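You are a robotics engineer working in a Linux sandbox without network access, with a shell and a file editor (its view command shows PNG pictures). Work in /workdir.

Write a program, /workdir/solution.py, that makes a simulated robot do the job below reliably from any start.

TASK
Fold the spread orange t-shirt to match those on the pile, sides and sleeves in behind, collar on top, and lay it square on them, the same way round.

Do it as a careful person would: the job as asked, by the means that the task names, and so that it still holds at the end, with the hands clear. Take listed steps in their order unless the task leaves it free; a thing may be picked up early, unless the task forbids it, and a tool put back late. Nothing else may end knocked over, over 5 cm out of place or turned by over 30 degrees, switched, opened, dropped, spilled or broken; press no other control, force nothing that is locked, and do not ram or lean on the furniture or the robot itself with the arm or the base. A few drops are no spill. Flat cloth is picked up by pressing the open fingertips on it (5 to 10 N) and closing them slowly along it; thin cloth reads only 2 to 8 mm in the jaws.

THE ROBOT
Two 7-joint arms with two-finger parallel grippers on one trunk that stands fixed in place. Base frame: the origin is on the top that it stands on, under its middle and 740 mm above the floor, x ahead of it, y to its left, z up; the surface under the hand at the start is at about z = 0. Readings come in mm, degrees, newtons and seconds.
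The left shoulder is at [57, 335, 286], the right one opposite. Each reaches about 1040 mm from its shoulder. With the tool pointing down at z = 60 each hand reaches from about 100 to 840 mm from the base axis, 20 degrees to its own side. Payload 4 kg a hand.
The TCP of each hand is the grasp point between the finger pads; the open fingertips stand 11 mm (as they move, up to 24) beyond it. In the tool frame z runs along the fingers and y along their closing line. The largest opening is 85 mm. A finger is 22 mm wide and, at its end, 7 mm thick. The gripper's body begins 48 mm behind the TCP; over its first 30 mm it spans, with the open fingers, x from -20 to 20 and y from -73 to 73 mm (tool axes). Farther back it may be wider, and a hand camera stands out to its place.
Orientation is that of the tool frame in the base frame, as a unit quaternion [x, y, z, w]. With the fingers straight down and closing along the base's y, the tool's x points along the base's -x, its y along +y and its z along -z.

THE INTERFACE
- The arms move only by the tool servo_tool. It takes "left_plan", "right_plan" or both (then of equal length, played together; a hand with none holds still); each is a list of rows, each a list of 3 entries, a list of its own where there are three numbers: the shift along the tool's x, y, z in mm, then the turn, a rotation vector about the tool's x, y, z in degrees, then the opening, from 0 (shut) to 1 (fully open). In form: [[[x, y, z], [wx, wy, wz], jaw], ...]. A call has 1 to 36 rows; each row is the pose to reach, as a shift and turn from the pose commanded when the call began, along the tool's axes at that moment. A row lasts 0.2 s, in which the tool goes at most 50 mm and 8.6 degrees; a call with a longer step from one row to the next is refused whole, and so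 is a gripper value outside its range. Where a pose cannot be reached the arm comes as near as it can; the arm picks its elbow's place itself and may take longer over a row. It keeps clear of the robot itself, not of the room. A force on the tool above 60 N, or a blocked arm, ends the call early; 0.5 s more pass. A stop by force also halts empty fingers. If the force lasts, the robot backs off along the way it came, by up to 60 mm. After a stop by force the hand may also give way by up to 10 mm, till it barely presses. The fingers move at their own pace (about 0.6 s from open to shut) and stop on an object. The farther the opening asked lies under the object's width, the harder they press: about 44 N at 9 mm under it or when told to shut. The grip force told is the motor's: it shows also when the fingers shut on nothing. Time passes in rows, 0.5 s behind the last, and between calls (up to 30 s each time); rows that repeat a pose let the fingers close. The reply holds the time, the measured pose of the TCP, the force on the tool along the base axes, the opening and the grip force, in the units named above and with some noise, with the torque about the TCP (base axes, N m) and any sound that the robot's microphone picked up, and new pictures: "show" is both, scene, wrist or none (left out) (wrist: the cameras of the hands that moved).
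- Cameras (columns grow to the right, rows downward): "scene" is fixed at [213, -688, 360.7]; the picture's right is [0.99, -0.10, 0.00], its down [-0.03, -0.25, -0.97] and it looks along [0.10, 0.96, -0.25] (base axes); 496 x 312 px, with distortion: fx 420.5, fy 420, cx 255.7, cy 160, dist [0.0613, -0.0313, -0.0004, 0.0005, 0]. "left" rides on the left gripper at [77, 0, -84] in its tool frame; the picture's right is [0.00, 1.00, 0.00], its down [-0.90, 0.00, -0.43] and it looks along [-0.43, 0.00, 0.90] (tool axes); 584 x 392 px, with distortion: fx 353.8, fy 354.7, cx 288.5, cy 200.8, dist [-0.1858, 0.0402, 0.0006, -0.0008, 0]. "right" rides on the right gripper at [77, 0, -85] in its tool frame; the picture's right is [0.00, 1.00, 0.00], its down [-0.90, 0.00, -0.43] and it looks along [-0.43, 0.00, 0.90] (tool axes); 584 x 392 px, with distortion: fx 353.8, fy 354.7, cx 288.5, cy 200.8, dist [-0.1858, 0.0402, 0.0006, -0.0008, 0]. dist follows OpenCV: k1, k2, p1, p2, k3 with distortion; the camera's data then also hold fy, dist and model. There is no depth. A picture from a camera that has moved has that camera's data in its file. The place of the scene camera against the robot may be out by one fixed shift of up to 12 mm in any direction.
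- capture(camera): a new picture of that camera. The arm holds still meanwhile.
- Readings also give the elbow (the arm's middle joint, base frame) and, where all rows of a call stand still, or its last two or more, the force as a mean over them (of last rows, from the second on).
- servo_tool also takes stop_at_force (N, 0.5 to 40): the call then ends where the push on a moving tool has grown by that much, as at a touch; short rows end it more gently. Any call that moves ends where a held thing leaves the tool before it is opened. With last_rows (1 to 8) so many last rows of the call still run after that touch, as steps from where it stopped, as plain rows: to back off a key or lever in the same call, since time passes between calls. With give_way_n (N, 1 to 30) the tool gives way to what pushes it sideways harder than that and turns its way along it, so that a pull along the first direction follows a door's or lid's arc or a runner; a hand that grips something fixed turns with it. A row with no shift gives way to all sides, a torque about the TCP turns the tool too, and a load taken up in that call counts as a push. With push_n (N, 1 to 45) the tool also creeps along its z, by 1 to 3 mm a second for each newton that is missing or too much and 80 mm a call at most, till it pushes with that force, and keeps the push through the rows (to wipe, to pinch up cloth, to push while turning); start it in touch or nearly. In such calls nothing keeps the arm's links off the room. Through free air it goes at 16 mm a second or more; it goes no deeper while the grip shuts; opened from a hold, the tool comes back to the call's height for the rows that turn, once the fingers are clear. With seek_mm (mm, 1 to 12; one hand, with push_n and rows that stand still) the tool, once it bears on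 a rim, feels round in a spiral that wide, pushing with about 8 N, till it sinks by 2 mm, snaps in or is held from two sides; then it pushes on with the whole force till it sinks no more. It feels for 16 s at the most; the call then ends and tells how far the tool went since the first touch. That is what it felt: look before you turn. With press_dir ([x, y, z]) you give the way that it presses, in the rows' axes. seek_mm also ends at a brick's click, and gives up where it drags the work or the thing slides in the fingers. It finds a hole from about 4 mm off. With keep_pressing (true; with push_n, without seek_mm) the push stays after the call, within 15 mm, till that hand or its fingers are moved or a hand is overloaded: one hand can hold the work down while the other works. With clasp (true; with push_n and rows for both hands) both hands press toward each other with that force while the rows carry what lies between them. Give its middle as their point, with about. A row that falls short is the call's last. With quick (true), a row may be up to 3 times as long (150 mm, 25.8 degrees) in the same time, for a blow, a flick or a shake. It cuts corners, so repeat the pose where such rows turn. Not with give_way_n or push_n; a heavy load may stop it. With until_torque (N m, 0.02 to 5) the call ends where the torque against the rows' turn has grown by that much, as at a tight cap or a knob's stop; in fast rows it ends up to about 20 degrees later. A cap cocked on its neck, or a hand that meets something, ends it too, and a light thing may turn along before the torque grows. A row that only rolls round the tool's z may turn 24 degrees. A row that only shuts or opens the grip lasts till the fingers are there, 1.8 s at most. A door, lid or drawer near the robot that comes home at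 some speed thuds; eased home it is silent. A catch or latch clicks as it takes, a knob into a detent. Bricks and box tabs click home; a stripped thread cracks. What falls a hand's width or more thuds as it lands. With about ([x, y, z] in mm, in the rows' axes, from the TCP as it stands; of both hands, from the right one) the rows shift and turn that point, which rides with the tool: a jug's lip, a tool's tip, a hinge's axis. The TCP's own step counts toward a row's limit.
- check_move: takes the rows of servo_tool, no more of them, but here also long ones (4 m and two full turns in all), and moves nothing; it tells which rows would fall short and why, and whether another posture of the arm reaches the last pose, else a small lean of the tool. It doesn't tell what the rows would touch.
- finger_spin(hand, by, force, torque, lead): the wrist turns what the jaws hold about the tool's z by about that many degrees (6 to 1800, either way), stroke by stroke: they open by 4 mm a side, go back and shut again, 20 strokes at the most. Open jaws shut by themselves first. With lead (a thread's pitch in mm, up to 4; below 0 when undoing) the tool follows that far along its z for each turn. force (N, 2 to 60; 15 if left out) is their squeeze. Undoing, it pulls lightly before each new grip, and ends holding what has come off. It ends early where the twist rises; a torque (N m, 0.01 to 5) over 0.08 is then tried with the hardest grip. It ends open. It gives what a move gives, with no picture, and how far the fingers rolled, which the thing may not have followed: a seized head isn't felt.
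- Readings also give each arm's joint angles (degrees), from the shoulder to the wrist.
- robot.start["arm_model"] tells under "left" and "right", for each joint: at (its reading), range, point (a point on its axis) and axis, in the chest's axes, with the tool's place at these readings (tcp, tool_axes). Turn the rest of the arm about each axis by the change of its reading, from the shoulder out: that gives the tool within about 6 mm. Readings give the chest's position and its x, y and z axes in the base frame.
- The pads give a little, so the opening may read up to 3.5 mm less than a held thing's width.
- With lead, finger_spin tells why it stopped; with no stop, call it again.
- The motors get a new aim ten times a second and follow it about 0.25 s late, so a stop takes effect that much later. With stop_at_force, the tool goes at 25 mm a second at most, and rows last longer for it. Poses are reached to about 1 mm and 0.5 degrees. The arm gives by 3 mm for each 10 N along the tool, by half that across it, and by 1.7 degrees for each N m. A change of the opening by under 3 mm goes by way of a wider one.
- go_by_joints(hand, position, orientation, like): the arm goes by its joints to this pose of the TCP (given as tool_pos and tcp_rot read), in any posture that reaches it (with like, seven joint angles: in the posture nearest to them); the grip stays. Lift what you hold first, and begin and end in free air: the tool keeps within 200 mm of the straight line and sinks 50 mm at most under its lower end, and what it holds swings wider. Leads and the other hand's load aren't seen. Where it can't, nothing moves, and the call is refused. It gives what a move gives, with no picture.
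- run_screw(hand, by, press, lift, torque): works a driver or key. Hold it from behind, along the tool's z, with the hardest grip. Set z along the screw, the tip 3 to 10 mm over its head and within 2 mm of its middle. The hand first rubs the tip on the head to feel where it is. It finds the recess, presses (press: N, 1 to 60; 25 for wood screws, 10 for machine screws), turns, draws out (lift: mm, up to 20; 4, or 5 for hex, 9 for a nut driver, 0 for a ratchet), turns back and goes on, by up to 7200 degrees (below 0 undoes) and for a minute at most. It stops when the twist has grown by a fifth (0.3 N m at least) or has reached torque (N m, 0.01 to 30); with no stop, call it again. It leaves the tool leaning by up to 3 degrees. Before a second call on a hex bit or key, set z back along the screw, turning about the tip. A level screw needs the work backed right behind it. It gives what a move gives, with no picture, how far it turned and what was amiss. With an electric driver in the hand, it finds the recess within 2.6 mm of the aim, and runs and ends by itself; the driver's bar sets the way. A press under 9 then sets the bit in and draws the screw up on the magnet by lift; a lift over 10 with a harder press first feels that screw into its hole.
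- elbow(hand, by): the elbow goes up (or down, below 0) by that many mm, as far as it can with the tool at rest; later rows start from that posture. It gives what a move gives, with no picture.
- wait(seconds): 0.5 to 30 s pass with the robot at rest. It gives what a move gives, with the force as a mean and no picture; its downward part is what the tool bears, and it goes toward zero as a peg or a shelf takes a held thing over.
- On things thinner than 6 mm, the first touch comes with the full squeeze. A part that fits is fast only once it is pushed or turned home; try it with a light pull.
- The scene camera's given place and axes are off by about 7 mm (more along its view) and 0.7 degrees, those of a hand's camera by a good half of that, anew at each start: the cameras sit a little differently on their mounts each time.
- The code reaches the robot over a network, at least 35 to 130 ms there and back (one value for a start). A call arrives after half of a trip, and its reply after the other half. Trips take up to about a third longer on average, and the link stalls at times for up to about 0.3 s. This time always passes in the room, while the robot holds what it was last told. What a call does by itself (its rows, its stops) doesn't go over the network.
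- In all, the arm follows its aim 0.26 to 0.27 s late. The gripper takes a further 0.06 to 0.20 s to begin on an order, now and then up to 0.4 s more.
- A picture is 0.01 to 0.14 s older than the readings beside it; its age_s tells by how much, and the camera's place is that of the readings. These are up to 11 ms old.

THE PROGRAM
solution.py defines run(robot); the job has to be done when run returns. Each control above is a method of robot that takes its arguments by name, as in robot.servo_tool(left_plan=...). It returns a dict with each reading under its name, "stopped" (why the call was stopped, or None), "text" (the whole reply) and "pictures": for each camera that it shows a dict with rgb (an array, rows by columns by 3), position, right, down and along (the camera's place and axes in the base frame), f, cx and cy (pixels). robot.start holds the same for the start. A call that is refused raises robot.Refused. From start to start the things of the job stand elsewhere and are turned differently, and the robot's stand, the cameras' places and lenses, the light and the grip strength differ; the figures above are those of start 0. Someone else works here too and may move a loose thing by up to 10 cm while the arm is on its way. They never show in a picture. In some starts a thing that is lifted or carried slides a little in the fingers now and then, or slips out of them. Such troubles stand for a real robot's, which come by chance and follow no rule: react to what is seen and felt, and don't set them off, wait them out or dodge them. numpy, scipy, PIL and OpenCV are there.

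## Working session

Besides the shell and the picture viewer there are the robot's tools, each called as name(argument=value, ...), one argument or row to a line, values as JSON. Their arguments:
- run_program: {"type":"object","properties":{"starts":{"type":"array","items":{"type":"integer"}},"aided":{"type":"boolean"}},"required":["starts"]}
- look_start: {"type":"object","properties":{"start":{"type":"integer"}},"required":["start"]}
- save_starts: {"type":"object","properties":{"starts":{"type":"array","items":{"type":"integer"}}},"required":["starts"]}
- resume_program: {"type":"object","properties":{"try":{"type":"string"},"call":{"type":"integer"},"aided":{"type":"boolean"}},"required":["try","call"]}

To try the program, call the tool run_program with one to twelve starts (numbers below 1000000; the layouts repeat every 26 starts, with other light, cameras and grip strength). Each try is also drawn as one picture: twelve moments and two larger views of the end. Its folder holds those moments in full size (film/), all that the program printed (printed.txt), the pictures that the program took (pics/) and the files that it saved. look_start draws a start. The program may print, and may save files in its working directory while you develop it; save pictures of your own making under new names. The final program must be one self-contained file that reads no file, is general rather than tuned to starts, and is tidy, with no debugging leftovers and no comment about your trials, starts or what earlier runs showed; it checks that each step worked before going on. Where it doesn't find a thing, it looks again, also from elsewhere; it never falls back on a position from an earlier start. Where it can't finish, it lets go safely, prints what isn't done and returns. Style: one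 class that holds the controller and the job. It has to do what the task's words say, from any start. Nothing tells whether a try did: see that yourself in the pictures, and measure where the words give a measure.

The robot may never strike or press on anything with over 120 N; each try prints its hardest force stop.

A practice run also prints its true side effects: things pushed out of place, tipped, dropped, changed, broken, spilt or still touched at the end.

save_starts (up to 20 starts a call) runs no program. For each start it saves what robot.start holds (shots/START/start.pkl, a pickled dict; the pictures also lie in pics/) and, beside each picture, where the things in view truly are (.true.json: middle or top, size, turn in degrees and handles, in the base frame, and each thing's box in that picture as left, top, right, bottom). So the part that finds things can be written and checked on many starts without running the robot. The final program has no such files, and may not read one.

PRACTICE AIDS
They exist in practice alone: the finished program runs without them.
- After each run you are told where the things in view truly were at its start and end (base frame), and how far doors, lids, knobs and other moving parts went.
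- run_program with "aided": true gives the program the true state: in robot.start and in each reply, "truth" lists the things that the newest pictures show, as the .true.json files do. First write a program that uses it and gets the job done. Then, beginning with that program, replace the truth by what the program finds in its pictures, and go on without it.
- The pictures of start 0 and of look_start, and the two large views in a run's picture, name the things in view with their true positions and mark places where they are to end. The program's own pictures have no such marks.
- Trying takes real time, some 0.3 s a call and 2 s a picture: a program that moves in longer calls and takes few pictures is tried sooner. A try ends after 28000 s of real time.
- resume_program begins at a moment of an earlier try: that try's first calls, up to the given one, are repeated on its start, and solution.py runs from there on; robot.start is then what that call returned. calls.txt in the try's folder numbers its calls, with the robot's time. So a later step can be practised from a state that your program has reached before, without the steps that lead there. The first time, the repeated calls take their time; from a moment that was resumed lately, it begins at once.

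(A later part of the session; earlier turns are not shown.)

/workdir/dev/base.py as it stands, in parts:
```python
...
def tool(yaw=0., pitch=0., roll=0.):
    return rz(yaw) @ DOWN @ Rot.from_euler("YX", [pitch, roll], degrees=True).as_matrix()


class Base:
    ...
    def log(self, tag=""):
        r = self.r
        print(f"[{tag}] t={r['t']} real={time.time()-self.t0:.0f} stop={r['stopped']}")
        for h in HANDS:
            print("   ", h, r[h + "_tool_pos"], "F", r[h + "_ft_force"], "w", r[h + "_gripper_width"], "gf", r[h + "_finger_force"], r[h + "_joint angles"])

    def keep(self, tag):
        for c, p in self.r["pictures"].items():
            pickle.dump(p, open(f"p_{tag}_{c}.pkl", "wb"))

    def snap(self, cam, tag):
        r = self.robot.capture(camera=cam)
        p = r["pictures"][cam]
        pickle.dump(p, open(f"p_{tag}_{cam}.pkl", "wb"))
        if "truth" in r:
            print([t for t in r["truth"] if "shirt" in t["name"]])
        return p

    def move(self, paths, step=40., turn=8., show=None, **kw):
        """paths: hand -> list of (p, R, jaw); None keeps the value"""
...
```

run_program(
  starts=[0],
  aided=true,
)

```text
start 0: the program ran to its end; ended at 17 s after 6 calls; force stops 0; side effects: none; picture: runs/003_start0/film.png
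truly, at the start (base frame, mm): orange t-shirt middle [328.0, -25.0, 2.0]; folded orange t-shirt middle [328.0, 427.0, 31.0], turned 120.0 degrees; marker pack middle [470.0, -375.0, 10.0], turned -180.0 degrees; folded orange t-shirt middle [326.0, 438.0, 10.0], turned 118.0 degrees; mini eraser middle [320.0, -375.0, 10.0], turned 176.0 degrees; brown mailer right inner wall middle [445.0, -471.0, 2.0], turned to 0.0 degrees (shut 90.0, open 0.0); brown mailer right wall top middle [445.0, -505.0, 2.0], turned to 0.0 degrees (shut 90.0, open 0.0)
truly, at the end (base frame, mm): orange t-shirt middle [328.0, -25.0, 2.0]; folded orange t-shirt middle [328.0, 427.0, 31.0], turned 120.0 degrees; folded orange t-shirt middle [326.0, 438.0, 10.0], turned 118.0 degrees; mini eraser middle [320.0, -375.0, 10.0], turned 176.0 degrees; marker cap middle [748.0, 790.0, 211.0], turned -92.0 degrees; magnet pack middle [215.0, -375.0, 9.0], turned -177.0 degrees; marker pack middle [470.0, -375.0, 10.0], turned -180.0 degrees
truly, parts that move: brown mailer right inner wall turns from 90 (shut) to 0 (open) degrees: 0 at the start, 0 to 0 on the way, 0 at the end; brown mailer right wall top turns from 90 (shut) to 0 (open) degrees: 0 at the start, 0 to 0 on the way, 0 at the end
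[start] t=0.0 real=0 stop=None
    left [469.0, 274.3, 314.8] F [-0.2, -0.1, -0.1] w 85.4 gf 0.1 [-31.7, 24.1, -58.6, 86.7, 20.7, 80.9, 152.0]
    right [422.3, -182.2, 312.9] F [-0.4, 0.2, 0.2] w 85.2 gf 0.0 [-13.2, 17.1, -46.7, 91.0, 12.6, 77.4, 145.0]
[a] t=2.5 real=4 stop=None
    left [330.6, 330.8, 431.4] F [-0.3, 0.2, 0.6] w 85.4 gf 0.1 [-95.2, 15.2, -114.6, 87.8, 14.1, 98.2, 161.8]
    right [300.8, -57.6, 450.1] F [-0.4, 0.4, -0.6] w 85.2 gf 0.0 [10.1, 21.6, -50.5, 62.8, 3.8, 110.9, 121.3]
t: 2.5
left_tool_pos: [330.6, 330.8, 431.4]
left_tcp_rot: [-0.001, 1.0, 0.0, 0.002]
left_ft_force: [-0.3, 0.2, 0.6]
left_wrist_torque: [-0.01, 0.01, 0.01]
left_gripper_width: 85.4
left_finger_force: 0.1
left_joint angles: [-95.2, 15.2, -114.6, 87.8, 14.1, 98.2, 161.8]
left_elbow: [33.2, 431.7, 694.5]
right_tool_pos: [300.8, -57.6, 450.1]
right_tcp_rot: [0.002, 0.991, -0.001, -0.131]
right_ft_force: [-0.4, 0.4, -0.6]
right_wrist_torque: [-0.04, -0.01, -0.01]
right_gripper_width: 85.2
right_finger_force: 0.0
right_joint angles: [10.1, 21.6, -50.5, 62.8, 3.8, 110.9, 121.3]
right_elbow: [210.8, -307.8, 680.6]
left joints allow a turn about the tool's z of: [50.0, -350.0]
right joints allow a turn about the tool's z of: [320.0, -80.0]
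chest position: [-0.0, -0.0, 285.9]
chest axes: [[1.0, 0.0, 0.0], [0.0, 1.0, 0.0], [0.0, 0.0, 1.0]]
[b] t=4.4 real=6 stop=None
    left [299.9, 419.5, 249.0] F [0.6, 0.4, 0.4] w 85.4 gf 0.1 [-73.9, 35.3, -89.3, 109.8, 30.2, 87.3, 154.2]
    right [248.7, -31.6, 450.2] F [0.6, -1.5, -0.1] w 85.2 gf 0.0 [13.3, 24.1, -51.6, 63.5, -3.9, 112.2, 114.8]
[c] t=5.9 real=8 stop=None
    left [327.5, 430.8, 130.6] F [-0.5, 0.5, 0.2] w 85.4 gf 0.1 [-75.1, 40.2, -80.6, 128.5, 50.1, 56.2, 143.5]
    right [249.0, -31.7, 450.2] F [-0.6, -0.6, 0.2] w 85.2 gf 0.1 [13.2, 24.1, -51.6, 63.5, -3.9, 112.2, 114.9]
[d] t=11.3 real=14 stop=None
    left [329.4, 298.3, 69.6] F [-0.2, -0.7, -0.7] w 85.4 gf 0.1 [17.8, 40.4, -27.6, 126.1, 51.5, 59.0, 2.8]
    right [301.2, -249.0, 400.4] F [0.1, -0.3, -0.6] w 85.2 gf 0.0 [-24.3, -9.1, -34.1, 95.8, -4.9, 92.0, 170.5]
[e] t=16.4 real=18 stop=None
    left [479.7, 501.9, 80.5] F [0.3, -0.3, -0.4] w 85.4 gf 0.0 [-29.7, 56.9, -16.4, 67.9, 11.9, 87.0, -7.0]
    right [301.3, -249.0, 400.5] F [-1.0, -0.5, -0.4] w 85.2 gf 0.1 [-24.3, -9.1, -34.1, 95.8, -4.9, 92.0, 170.5]
```

```bash
cd /workdir; ls -R runs/003_start0; cat runs/003_start0/calls.txt; cat > tmp/grid.py <<'E'
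import sys, pickle, numpy as np
from PIL import Image, ImageDraw
# usage: grid.py out cols scale files...
out=sys.argv[1]; cols=int(sys.argv[2]); sc=float(sys.argv[3]); fs=sys.argv[4:]
ims=[]
for f in fs:
    im=Image.fromarray(pickle.load(open(f,'rb'))['rgb']) if f.endswith('pkl') else Image.open(f).convert('RGB')
    im=im.resize((int(im.width*sc),int(im.height*sc)),Image.LANCZOS)
    ImageDraw.Draw(im).text((3,3),f.split('/')[-1],fill=(0,255,0)); ims.append(im)
w=max(i.width for i in ims); h=max(i.height for i in ims)
G=Image.new('RGB',(w*cols,h*((len(ims)+cols-1)//cols)))
for k,i in enumerate(ims): G.paste(i,(w*(k%cols),h*(k//cols)))
G.save(out)
E
python3 tmp/grid.py tmp/g.png 2 1.3 runs/003_start0/p_{a_left,b_right,b_left,c_left,d_left,e_left}.pkl
```

```text
runs/003_start0:
calls.txt
film
film.png
p_a_left.pkl
p_a_right.pkl
p_a_scene.pkl
p_b_left.pkl
p_b_right.pkl
p_c_left.pkl
p_d_left.pkl
p_e_left.pkl
pics
printed.txt
solution.py

runs/003_start0/film:
00_0s.png
01_0s.png
02_3s.png
03_3s.png
04_3s.png
05_9s.png
06_9s.png
07_17s.png
08_17s.png
09_17s.png
10_17s.png
11_17s.png

runs/003_start0/pics:
000_left.json
000_left.png
000_right.json
000_right.png
000_scene.json
000_scene.png
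001_left.json
001_left.png
001_right.json
001_right.png
001_scene.json
001_scene.png
002_left.json
002_left.png
002_right.json
002_right.png
003_left.json
003_left.png
006_left.json
006_left.png
007_left.json
007_left.png
1 2.5 s servo_tool
2 4.4 s servo_tool
3 5.9 s servo_tool
4 9.0 s servo_tool
5 11.3 s servo_tool
6 16.4 s servo_tool
```

View /workdir/tmp/g.png

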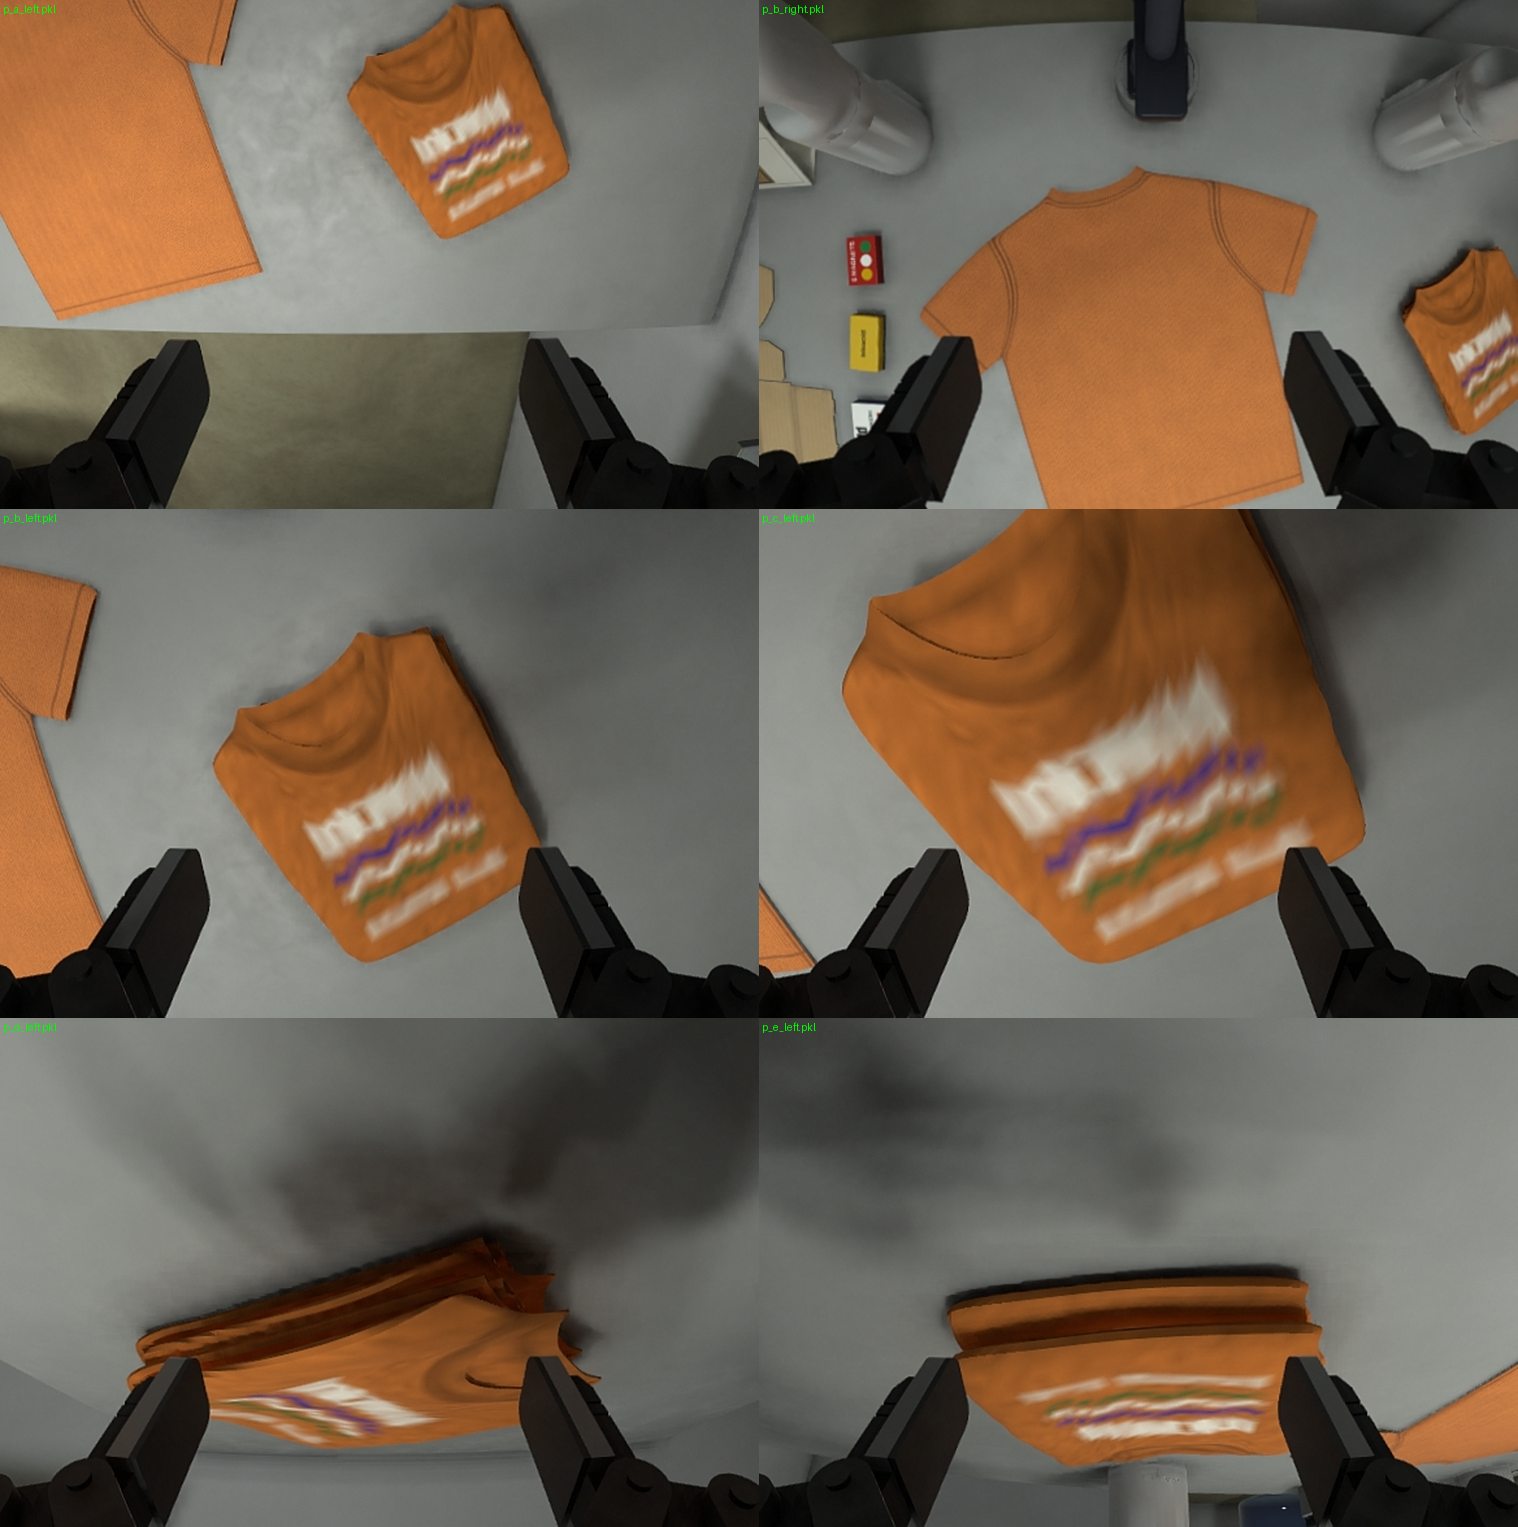

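```bash
cd /workdir; cat > dev/vis.py <<'E'
import numpy as np, cv2, pickle
def project(pic, P):
    d = np.asarray(P, float) - pic["position"]
    z = d @ pic["along"]
    zz = np.maximum(z, 1e-3)
    x, y = d @ pic["right"] / zz, d @ pic["down"] / zz
    k1, k2, p1, p2, k3 = pic.get("dist", np.zeros(5))
    r2 = x * x + y * y
    g = 1 + r2 * (k1 + r2 * (k2 + r2 * k3))
    u = pic["f"] * (x * g + 2 * p1 * x * y + p2 * (r2 + 2 * x * x)) + pic["cx"]
    v = pic.get("fy", pic["f"]) * (y * g + p1 * (r2 + 2 * y * y) + 2 * p2 * x * y) + pic["cy"]
    h, w = pic["rgb"].shape[:2]
    ok = (z > 20) & (r2 < 1.8) & (u >= 0) & (u <= w - 1) & (v >= 0) & (v <= h - 1)
    return u, v, ok
def ortho(pic, z=3, x0=0, x1=660, y0=-420, y1=700, res=1., grid=True):
    xs = np.arange(x0, x1, res); ys = np.arange(y0, y1, res)
    X, Y = np.meshgrid(xs, ys, indexing="ij")
    u, v, ok = project(pic, np.dstack([X, Y, np.full_like(X, z)]))
    im = cv2.remap(pic["rgb"], u.astype(np.float32), v.astype(np.float32), cv2.INTER_LINEAR)
    im[~ok] = 0
    if grid:
        for x in range(int(np.ceil(x0/50))*50, int(x1), 50):
            for y in range(int(np.ceil(y0/50))*50, int(y1), 50):
                cv2.circle(im, (int((y-y0)/res), int((x-x0)/res)), 1, (0,255,255), -1)
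                if x%100==0 and y%100==0: cv2.putText(im, f"{x},{y}", (int((y-y0)/res)+2, int((x-x0)/res)-2), 0, 0.3, (0,255,255))
    return im
def load(f): return pickle.load(open(f, "rb"))
def save(f, im): cv2.imwrite(f, im[..., ::-1])
E
python3 -c "
import sys; sys.path.insert(0,'dev')
from vis import *
a=ortho(load('runs/003_start0/p_b_right.pkl')); b=ortho(load('runs/003_start0/p_a_right.pkl'))
save('tmp/g.png',np.vstack([a,b]))
"
```

```text
(no output)
```

View /workdir/tmp/g.png

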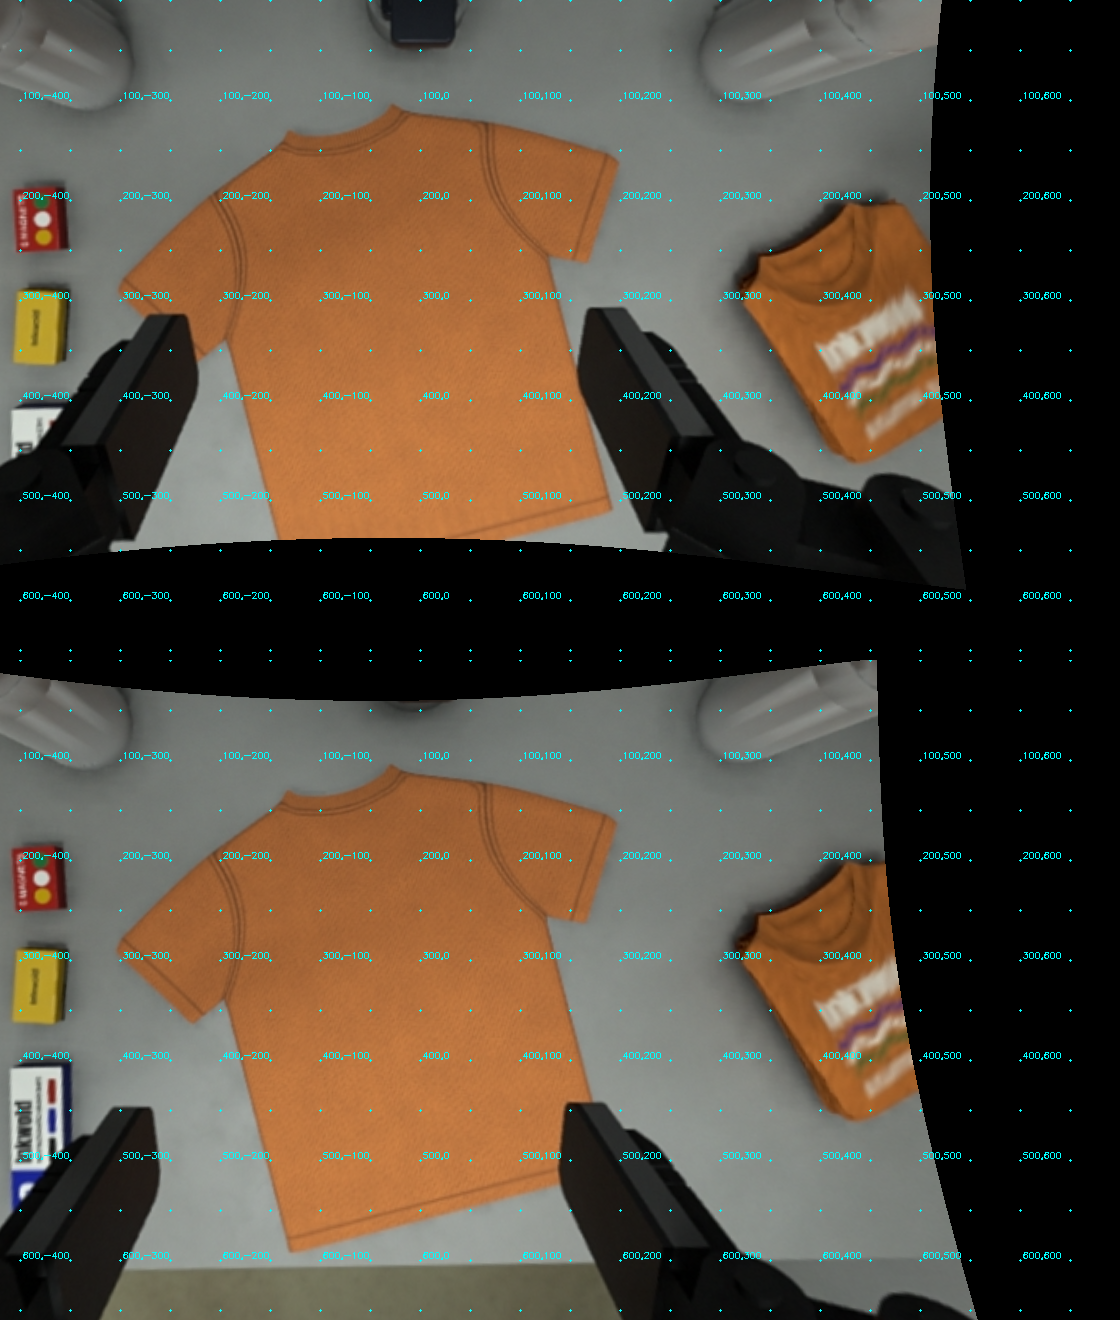

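```bash
cd /workdir; cat > dev/exp.py <<'E'

CAM = np.array([77., 0, -84.5])

def view_pose(target, yaw, elev, dist):
    """tool pose whose camera looks at target, heading yaw, elev degrees below level"""
    R = tool(yaw, elev - 64.5)
    along = R @ np.array([-0.431, 0, 0.902])
    return np.asarray(target, float) - dist * along - R @ CAM, R


def shirt_frame(robot):
    t = [t for t in robot.start["truth"] if t["name"] == "orange t-shirt"][0]
    c = np.array(t["corners"])[:, :2]
    hem = c[np.argsort(c[:, 0])[2:]]
    hem = hem[np.argsort(hem[:, 1])]
    v = (hem[1] - hem[0]) / np.linalg.norm(hem[1] - hem[0])
    u = np.array([v[1], -v[0]])
    return hem.mean(0), u, v

H0, U0, V0 = np.array([553, 29.5]), np.array([0.972, 0.2347]), np.array([-0.2347, 0.972])
YAW0 = 13.57
def S(u, v, z):
    return np.r_[H0 + u * U0 + v * V0, z]
E
cat > dev/e2.py <<'E'

def run(robot):
    b = Base(robot)
    vp, vR = view_pose(S(-20, 150, 15), YAW0 + 20, 35, 300)
    print(vp)
    R = tool(YAW0 + 180 - 180)
    R = tool(YAW0 + 180)
    b.move({"left": [(S(-20, 152, 120), R, 0.5), (S(-20, 152, 36), R, 0.5)], "right": [(vp + [0, 0, 80], vR, 1), (vp, vR, 1)]})
    b.log("above")
    b.move({"left": [(S(-20, 152, 15), R, 0.5)]}, step=4, stop_at_force=3)
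    b.log("touch"); b.snap("right", "a")
    b.move({"left": [(None, None, 0.5, 3), (None, None, 0.25, 6)]}, push_n=7)
    b.log("half"); b.snap("right", "b")
    b.move({"left": [(None, None, 0.0, 6), (None, None, 0.0, 2)]}, push_n=7, show="wrist")
    b.log("shut"); b.keep("c"); b.snap("right", "c")
    b.move({"left": [(S(-20, 145, 60), R, 0)]}, step=15, show="wrist")
    b.log("lift"); b.keep("d"); b.snap("right", "d")
    b.move({"left": [(S(-20, 110, 100), R, 0)]}, step=15)
    b.log("lift"); b.snap("right", "e")
    b.move({"left": [(S(-20, 60, 70), R, 0), (S(-30, 40, 36), R, 0)]}, step=15, show="both")
    b.log("over"); b.keep("f"); b.snap("right", "f")
    b.move({"left": [(None, None, 0.5, 4), (S(-30, 40, 120), R, 0.5)]}, step=15)
    b.log("rel"); b.snap("right", "g")
E
cat dev/base.py dev/exp.py dev/e2.py > solution.py
```

```text
(no output)
```

run_program(
  starts=[0],
  aided=true,
)

```text
start 0: the program ran to its end; ended at 17 s after 17 calls; force stops 0; side effects: none; picture: runs/004_start0/film.png
truly, at the start (base frame, mm): orange t-shirt middle [328.0, -25.0, 2.0]; folded orange t-shirt middle [328.0, 427.0, 31.0], turned 120.0 degrees; marker pack middle [470.0, -375.0, 10.0], turned -180.0 degrees; folded orange t-shirt middle [326.0, 438.0, 10.0], turned 118.0 degrees; mini eraser middle [320.0, -375.0, 10.0], turned 176.0 degrees; brown mailer right inner wall middle [445.0, -471.0, 2.0], turned to 0.0 degrees (shut 90.0, open 0.0); brown mailer right wall top middle [445.0, -505.0, 2.0], turned to 0.0 degrees (shut 90.0, open 0.0)
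truly, at the end (base frame, mm): orange t-shirt middle [328.0, -25.0, 2.0]; folded orange t-shirt middle [328.0, 427.0, 31.0], turned 120.0 degrees; folded orange t-shirt middle [326.0, 438.0, 10.0], turned 118.0 degrees
truly, parts that move: brown mailer right inner wall turns from 90 (shut) to 0 (open) degrees: 0 at the start, 0 to 0 on the way, 0 at the end; brown mailer right wall top turns from 90 (shut) to 0 (open) degrees: 0 at the start, 0 to 0 on the way, 0 at the end
 'top_z': 8.0}, {'name': 'folded orange t-shirt', 'centre': [328.0, 427.0, 31.0], 'size': [189.0, 229.0, 21.0], 'yaw': 120.0, 'tilt': 0, 'foot_top_z': [21.0, 42.0]}, {'name': 'folded orange t-shirt', 'centre': [326.0, 438.0, 10.0], 'size': [189.0, 229.0, 21.0], 'yaw': 118.0, 'tilt': 0, 'foot_top_z': [-2.0, 22.0]}]
[lift] t=13.8 real=19 stop=None
    left [476.6, 221.1, 175.0] F [0.9, 0.2, 0.6] w 0.0 gf 35.4 [-21.3, 84.1, -119.3, 100.5, 78.5, 117.3, 175.5]
    right [405.0, -37.4, 268.7] F [-0.6, -1.2, -1.0] w 85.2 gf 0.1 [5.2, 18.3, -49.7, 101.5, 25.7, 54.7, 132.6]
[{'name': 'orange t-shirt', 'centre': [328.0, -25.0, 2.0], 'corners': [[157.0, 193.0, 3.0], [276.0, -298.0, 3.0], [592.0, -132.0, 2.0], [514.0, 191.0, 2.0]], 'top_z': 8.0}, {'name': 'folded orange t-shirt', 'centre': [328.0, 427.0, 31.0], 'size': [189.0, 229.0, 21.0], 'yaw': 120.0, 'tilt': 0, 'foot_top_z': [21.0, 42.0]}, {'name': 'folded orange t-shirt', 'centre': [326.0, 438.0, 10.0], 'size': [189.0, 229.0, 21.0], 'yaw': 118.0, 'tilt': 0, 'foot_top_z': [-2.0, 22.0]}]
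[over] t=14.8 real=22 stop=None
    left [475.3, 220.1, 173.7] F [0.5, 0.3, 0.4] w 0.0 gf 35.5 [-21.3, 84.2, -119.2, 101.1, 78.6, 117.1, 175.4]
    right [405.0, -37.4, 268.7] F [0.1, -0.2, 1.3] w 85.2 gf 0.0 [5.2, 18.3, -49.7, 101.5, 25.7, 54.7, 132.6]
[{'name': 'orange t-shirt', 'centre': [328.0, -25.0, 2.0], 'corners': [[157.0, 193.0, 3.0], [276.0, -298.0, 3.0], [592.0, -132.0, 2.0], [514.0, 191.0, 2.0]], 'top_z': 8.0}, {'name': 'folded orange t-shirt', 'centre': [328.0, 427.0, 31.0], 'size': [189.0, 229.0, 21.0], 'yaw': 120.0, 'tilt': 0, 'foot_top_z': [21.0, 42.0]}, {'name': 'folded orange t-shirt', 'centre': [326.0, 438.0, 10.0], 'size': [189.0, 229.0, 21.0], 'yaw': 118.0, 'tilt': 0, 'foot_top_z': [-2.0, 22.0]}]
[rel] t=17.0 real=24 stop=None
    left [475.1, 218.6, 173.9] F [0.7, -1.0, 0.0] w 42.4 gf 0.1 [-21.1, 84.2, -119.2, 101.0, 78.6, 117.1, 175.7]
    right [405.0, -37.4, 268.7] F [-0.5, 0.3, -0.5] w 85.2 gf 0.0 [5.2, 18.3, -49.7, 101.5, 25.7, 54.7, 132.6]
[{'name': 'orange t-shirt', 'centre': [328.0, -25.0, 2.0], 'corners': [[157.0, 193.0, 3.0], [276.0, -298.0, 3.0], [592.0, -132.0, 2.0], [514.0, 191.0, 2.0]], 'top_z': 8.0}, {'name': 'folded orange t-shirt', 'centre': [328.0, 427.0, 31.0], 'size': [189.0, 229.0, 21.0], 'yaw': 120.0, 'tilt': 0, 'foot_top_z': [21.0, 42.0]}, {'name': 'folded orange t-shirt', 'centre': [326.0, 438.0, 10.0], 'size': [189.0, 229.0, 21.0], 'yaw': 118.0, 'tilt': 0, 'foot_top_z': [-2.0, 22.0]}]
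```

```bash
cd /workdir; cat > dev/base.py <<'E'
import time, pickle
import numpy as np
import cv2
from scipy.spatial.transform import Rotation as Rot

HANDS = ("left", "right")
DOWN = np.array([[-1., 0, 0], [0, 1, 0], [0, 0, -1]])


def heading(a):
    return np.array([np.cos(np.radians(a)), np.sin(np.radians(a))])


def pose(p, yaw, lean=(0, 0), jaw=1.):
    """lean: horizontal vector toward which the fingers point, its length the angle from the vertical"""
    return np.r_[p, yaw, lean, jaw].astype(float)


def axes(q):
    return (Rot.from_rotvec([q[5], -q[4], 0], degrees=True) * Rot.from_euler("z", q[3], degrees=True)).as_matrix() @ DOWN


class Base:
    def __init__(self, robot):
        self.robot = robot
        self.r = robot.start
        self.q = {"left": pose([0, 0, 0], 130), "right": pose([0, 0, 0], -130)}
        for h in HANDS:
            self.q[h][6] = np.clip(self.r[h + "_gripper_width"] / 85., 0, 1)
        self.t0 = time.time()
        self.sync()

    def sync(self):
        for h in HANDS:
            R = Rot.from_quat(self.r[h + "_tcp_rot"]).as_matrix()
            z = R[:, 2]
            s = np.hypot(z[0], z[1])
            lean = z[:2] / max(s, 1e-9) * np.degrees(np.arctan2(s, -z[2]))
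            T = Rot.from_rotvec([lean[1], -lean[0], 0], degrees=True).as_matrix().T @ R @ DOWN
            yaw = np.degrees(np.arctan2(T[1, 0], T[0, 0]))
            yaw = self.q[h][3] + (yaw - self.q[h][3] + 180) % 360 - 180
            self.q[h] = pose(self.r[h + "_tool_pos"], yaw, lean, self.q[h][6])

    def log(self, tag="", hands=HANDS):
        r = self.r
        print(f"[{tag}] t={r['t']} real={time.time()-self.t0:.0f} stop={r['stopped']}")
        for h in hands:
            print("   ", h[0], np.round(self.q[h][:6], 1).tolist(), "F", r[h + "_ft_force"], "w", r[h + "_gripper_width"], "gf", r[h + "_finger_force"], np.round(r[h + "_joint angles"]).astype(int).tolist())

    def keep(self, tag):
        for c, p in self.r["pictures"].items():
            pickle.dump(p, open(f"p_{tag}_{c}.pkl", "wb"))

    def snap(self, cam, tag):
        r = self.robot.capture(camera=cam)
        p = r["pictures"][cam]
        pickle.dump(p, open(f"p_{tag}_{cam}.pkl", "wb"))
        return p

    def at(self, h, **kw):
        q = self.q[h].copy()
        for k, v in kw.items():
            if k == "jaw": q[6] = v
            if k == "dz": q[2] += v
            if k == "z": q[2] = v
            if k == "d": q[:3] += v
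        return q

    def move(self, paths, step=40., turn=8., grip=1., show=None, **kw):
        cur = {h: self.q[h].copy() for h in paths}
        base = dict(cur)
        rows = {h: [] for h in paths}
        for i in range(len(next(iter(paths.values())))):
            n = 1
            for h in paths:
                d = paths[h][i] - cur[h]
                n = max(n, np.linalg.norm(d[:3]) / step, np.hypot(d[3], np.linalg.norm(d[4:6])) / turn, abs(d[6]) / grip)
            n = int(np.ceil(n - 1e-6))
            while True:
                seg = {h: np.linspace(cur[h], paths[h][i], n + 1) for h in paths}
                if all(Rot.from_matrix(axes(a).T @ axes(b)).magnitude() < np.radians(8.4) for s in seg.values() for a, b in zip(s, s[1:])):
                    break
                n += 1
            for h in paths:
                rows[h] += list(seg[h][1:])
                cur[h] = paths[h][i]
        total = len(next(iter(rows.values())))
        i = 0
        while i < total:
            n = min(36, total - i)
            for h in paths:
                for k in range(n):
                    if np.degrees(Rot.from_matrix(axes(base[h]).T @ axes(rows[h][i + k])).magnitude()) > 165:
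                        n = k
                        break
            args = {}
            for h in paths:
                p0, R0 = base[h][:3], axes(base[h])
                args[h + "_plan"] = [[(R0.T @ (q[:3] - p0)).tolist(), Rot.from_matrix(R0.T @ axes(q)).as_rotvec(degrees=True).tolist(), float(np.clip(q[6], 0, 1))] for q in rows[h][i:i + n]]
                base[h] = rows[h][i + n - 1]
                self.q[h] = base[h].copy()
            i += n
            if show and i >= total:
                args["show"] = show
            self.r = self.robot.servo_tool(**args, **kw)
            self.sync()
            if self.r["stopped"]:
                break
        return self.r
E
cat > dev/exp.py <<'E'

CAM = np.array([77., 0, -84.5])

def view_pose(target, yaw, elev, dist, jaw=1.):
    q = pose([0, 0, 0], yaw, heading(yaw) * (64.5 - elev), jaw)
    R = axes(q)
    q[:3] = np.asarray(target, float) - dist * (R @ np.array([-0.431, 0, 0.902])) - R @ CAM
    return q

def up(q, dz):
    q = q.copy(); q[2] += dz
    return q

H0, U0, V0 = np.array([553, 29.5]), np.array([0.972, 0.2347]), np.array([-0.2347, 0.972])
YAW0 = 13.57
def S(u, v, z):
    return np.r_[H0 + u * U0 + v * V0, z]
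E
cat > dev/e2.py <<'E'

def run(robot):
    b = Base(robot)
    L = "left"
    vq = view_pose(S(-20, 130, 25), YAW0 + 15, 35, 280)
    P = lambda u, v, z, j: pose(S(u, v, z), YAW0 + 180, jaw=j)
    b.move({"left": [P(-20, 152, 120, .5), P(-20, 152, 36, .5)], "right": [up(vq, 80), vq]})
    b.log("above")
    b.move({"left": [P(-20, 152, 15, .5)]}, step=4, stop_at_force=3)
    b.log("touch", [L]); b.snap("right", "a")
    b.move({"left": [b.at(L)] * 3 + [b.at(L, jaw=.25)]}, grip=0.04, push_n=7)
    b.log("half", [L]); b.snap("right", "b")
    b.move({"left": [b.at(L, jaw=0)] * 3}, grip=0.04, push_n=7, show="wrist")
    b.log("shut", [L]); b.keep("c"); b.snap("right", "c")
    b.move({"left": [P(-20, 145, 60, 0)]}, step=15, show="wrist")
    b.log("lift", [L]); b.keep("d"); b.snap("right", "d")
    b.move({"left": [P(-20, 110, 100, 0)]}, step=15)
    b.log("lift", [L]); b.snap("right", "e")
    b.move({"left": [P(-20, 60, 70, 0), P(-30, 40, 36, 0)]}, step=15)
    b.log("over", [L]); b.snap("right", "f")
    b.move({"left": [b.at(L, jaw=.5), P(-30, 40, 120, .5)]}, step=15, grip=.12)
    b.log("rel", [L]); b.snap("right", "g")
E
cat dev/base.py dev/exp.py dev/e2.py > solution.py
```

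```text
(no output)
```

run_program(
  starts=[0],
)

```text
start 0: the program ran to its end; ended at 25 s after 16 calls; force stops 0; side effects: none; picture: runs/005_start0/film.png
truly, at the start (base frame, mm): orange t-shirt middle [328.0, -25.0, 2.0]; folded orange t-shirt middle [328.0, 427.0, 31.0], turned 120.0 degrees; marker pack middle [470.0, -375.0, 10.0], turned -180.0 degrees; folded orange t-shirt middle [326.0, 438.0, 10.0], turned 118.0 degrees; mini eraser middle [320.0, -375.0, 10.0], turned 176.0 degrees; brown mailer right inner wall middle [445.0, -471.0, 2.0], turned to 0.0 degrees (shut 90.0, open 0.0); brown mailer right wall top middle [445.0, -505.0, 2.0], turned to 0.0 degrees (shut 90.0, open 0.0)
truly, at the end (base frame, mm): orange t-shirt middle [342.0, -19.0, 4.0]; folded orange t-shirt middle [328.0, 427.0, 31.0], turned 120.0 degrees; folded orange t-shirt middle [326.0, 438.0, 10.0], turned 118.0 degrees
truly, parts that move: brown mailer right inner wall turns from 90 (shut) to 0 (open) degrees: 0 at the start, 0 to 0 on the way, 0 at the end; brown mailer right wall top turns from 90 (shut) to 0 (open) degrees: 0 at the start, 0 to 0 on the way, 0 at the end
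[above] t=7.4 real=6 stop=None
    l [498.2, 171.9, 36.2, 193.6, 0.0, -0.2] F [-1.3, -0.3, 0.1] w 42.1 gf 0.0 [18, 42, -3, 102, 3, 36, -36]
    r [395.2, 91.1, 149.2, 28.5, 25.8, 14.0] F [0.6, -0.3, -0.4] w 85.2 gf 0.2 [39, 32, -30, 110, 68, 33, 91]
[touch] t=9.1 real=16 stop=stopped in row 5 (left hand): the force on the tool changed by as much as was asked; the commanded pose now lies on the row's line, as far along as the tool got
    l [498.5, 172.4, 24.4, 193.4, 0.2, -0.4] F [-0.3, 0.0, 2.0] w 42.1 gf 0.0 [18, 43, -3, 103, 3, 34, -35]
[half] t=12.1 real=48 stop=None
    l [499.3, 170.9, 26.2, 193.6, 0.4, -0.2] F [-0.3, -2.2, 6.9] w 19.9 gf 1.7 [18, 43, -2, 102, 3, 34, -36]
[shut] t=15.7 real=88 stop=stopped in row 6 (left hand): the held thing left the tool; the commanded pose is now the measured one
    l [498.6, 171.1, 26.7, 193.4, 0.1, -0.1] F [0.0, 0.2, 2.2] w 3.9 gf 3.9 [18, 43, -2, 102, 3, 35, -36]
[lift] t=17.1 real=103 stop=None
    l [499.4, 164.7, 59.6, 193.4, 0.1, -0.1] F [-0.2, 0.1, -0.4] w 2.8 gf 43.8 [19, 40, -2, 101, 2, 40, -36]
[lift] t=18.7 real=117 stop=None
    l [508.4, 131.8, 99.8, 193.6, -0.3, -0.0] F [0.5, 0.4, -0.4] w 2.8 gf 43.2 [22, 38, -2, 94, 2, 49, -39]
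[over] t=20.9 real=137 stop=None
    l [514.7, 62.5, 35.3, 193.7, 0.1, 0.5] F [0.2, 0.8, 0.7] w 2.8 gf 43.6 [30, 47, -1, 88, 2, 44, -46]
[rel] t=24.3 real=161 stop=None
    l [513.4, 61.4, 119.7, 193.7, 0.2, -0.1] F [0.3, 0.4, 0.0] w 42.0 gf 0.0 [30, 40, -2, 85, 1, 55, -45]
```

```bash
cd /workdir; python3 tmp/grid.py tmp/g.png 3 1 runs/005_start0/p_{a_right,b_right,c_right,c_left,d_right,d_left,e_right,f_right,g_right}.pkl
```

```text
(no output)
```

View /workdir/tmp/g.png

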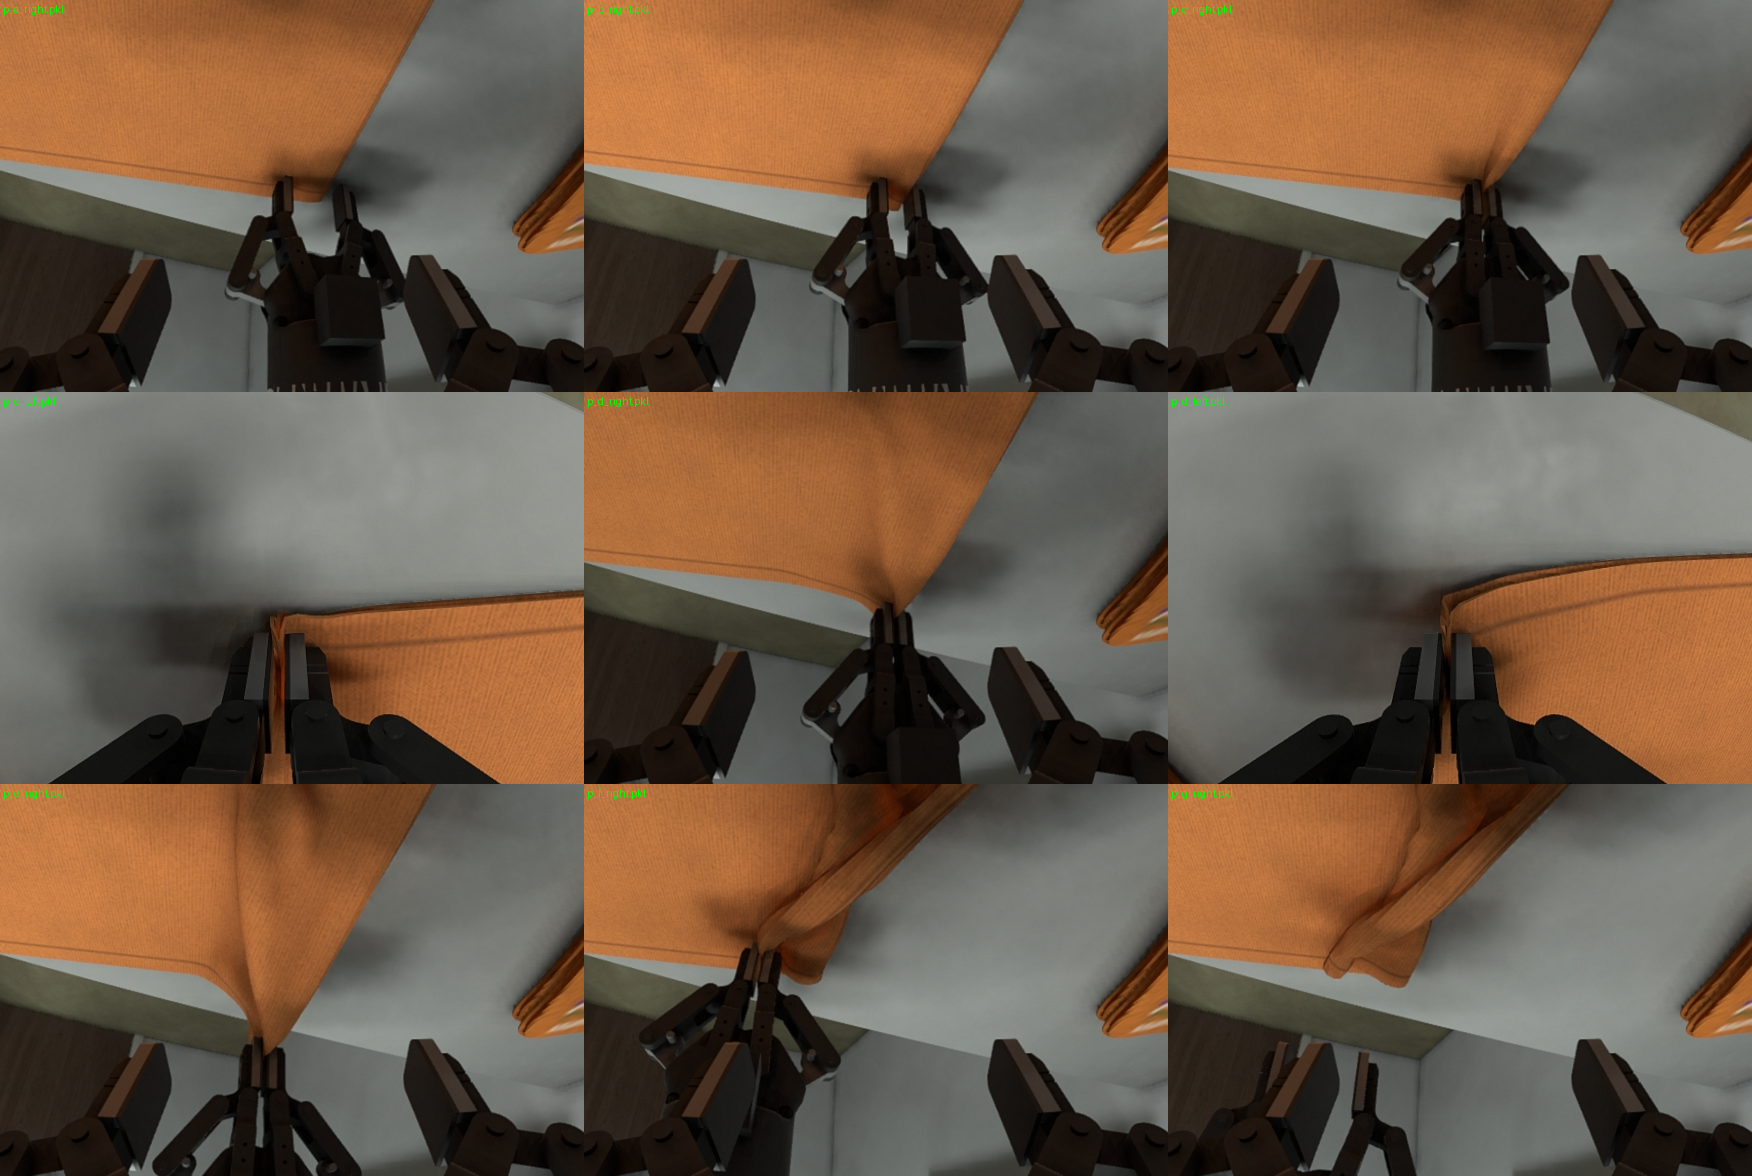

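View /workdir/runs/005_start0/film.png

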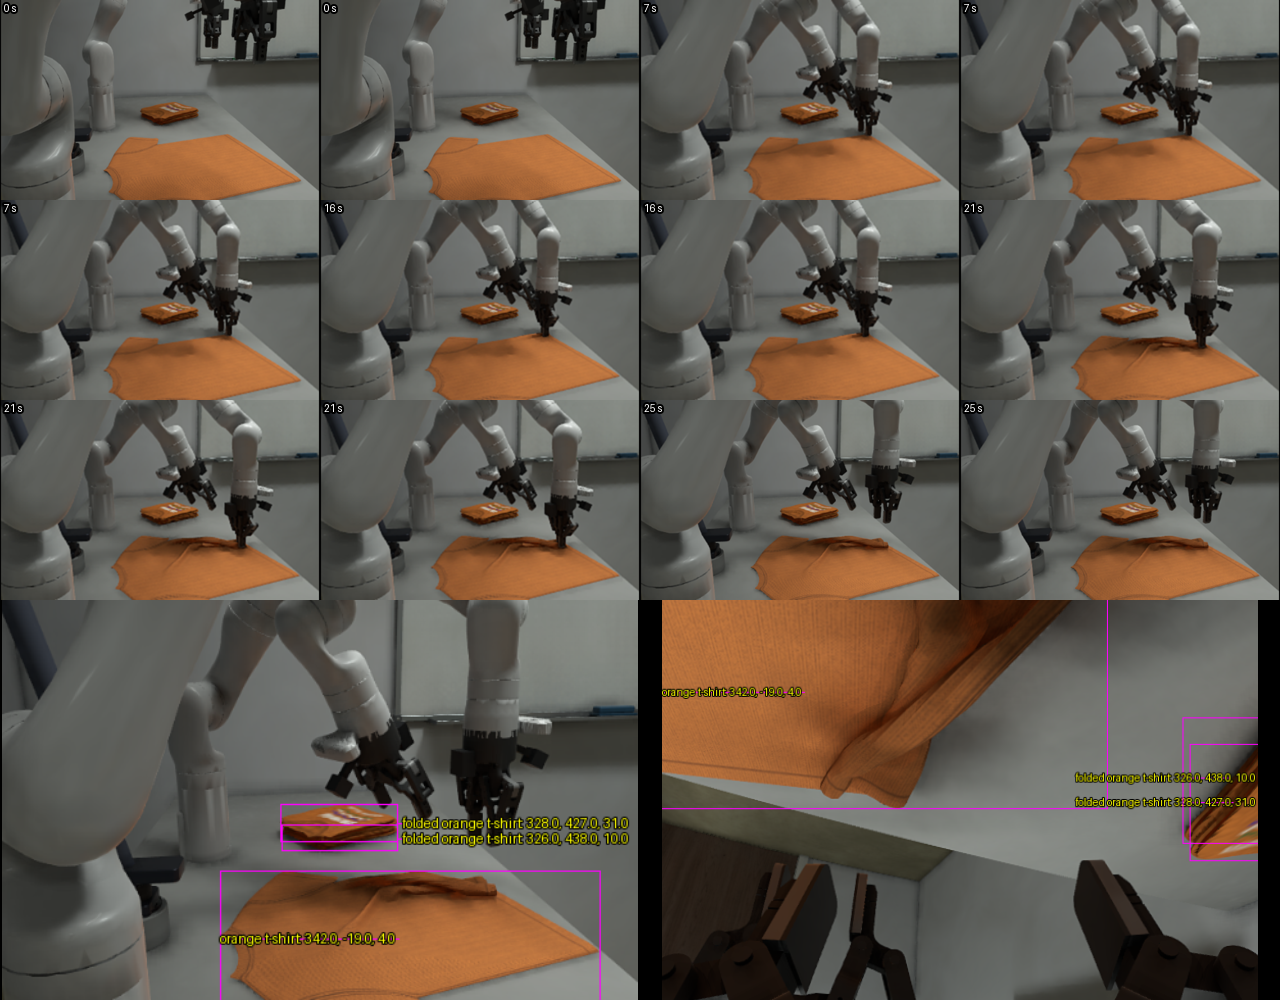

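```bash
cd /workdir; python3 -c "
import sys; sys.path.insert(0,'dev')
from vis import *
outs=[]
for s in [7,1,8,6]:
    p=load(f'shots/{s}/start.pkl')['pictures']['scene']
    im=cv2.resize(p['rgb'],None,fx=1.7,fy=1.7)
    for x in [-100,-50,0,50]:
        for z in range(0,500,50):
            u,v,ok=project(p,np.array([x,0,z]))
            if ok: cv2.circle(im,(int(u*1.7),int(v*1.7)),2,(255,0,0) if x==0 else (0,255,0),-1)
    outs.append(im)
save('tmp/g.png',np.vstack([np.hstack(outs[:2]),np.hstack(outs[2:])]))
"
```

```text
(no output)
```

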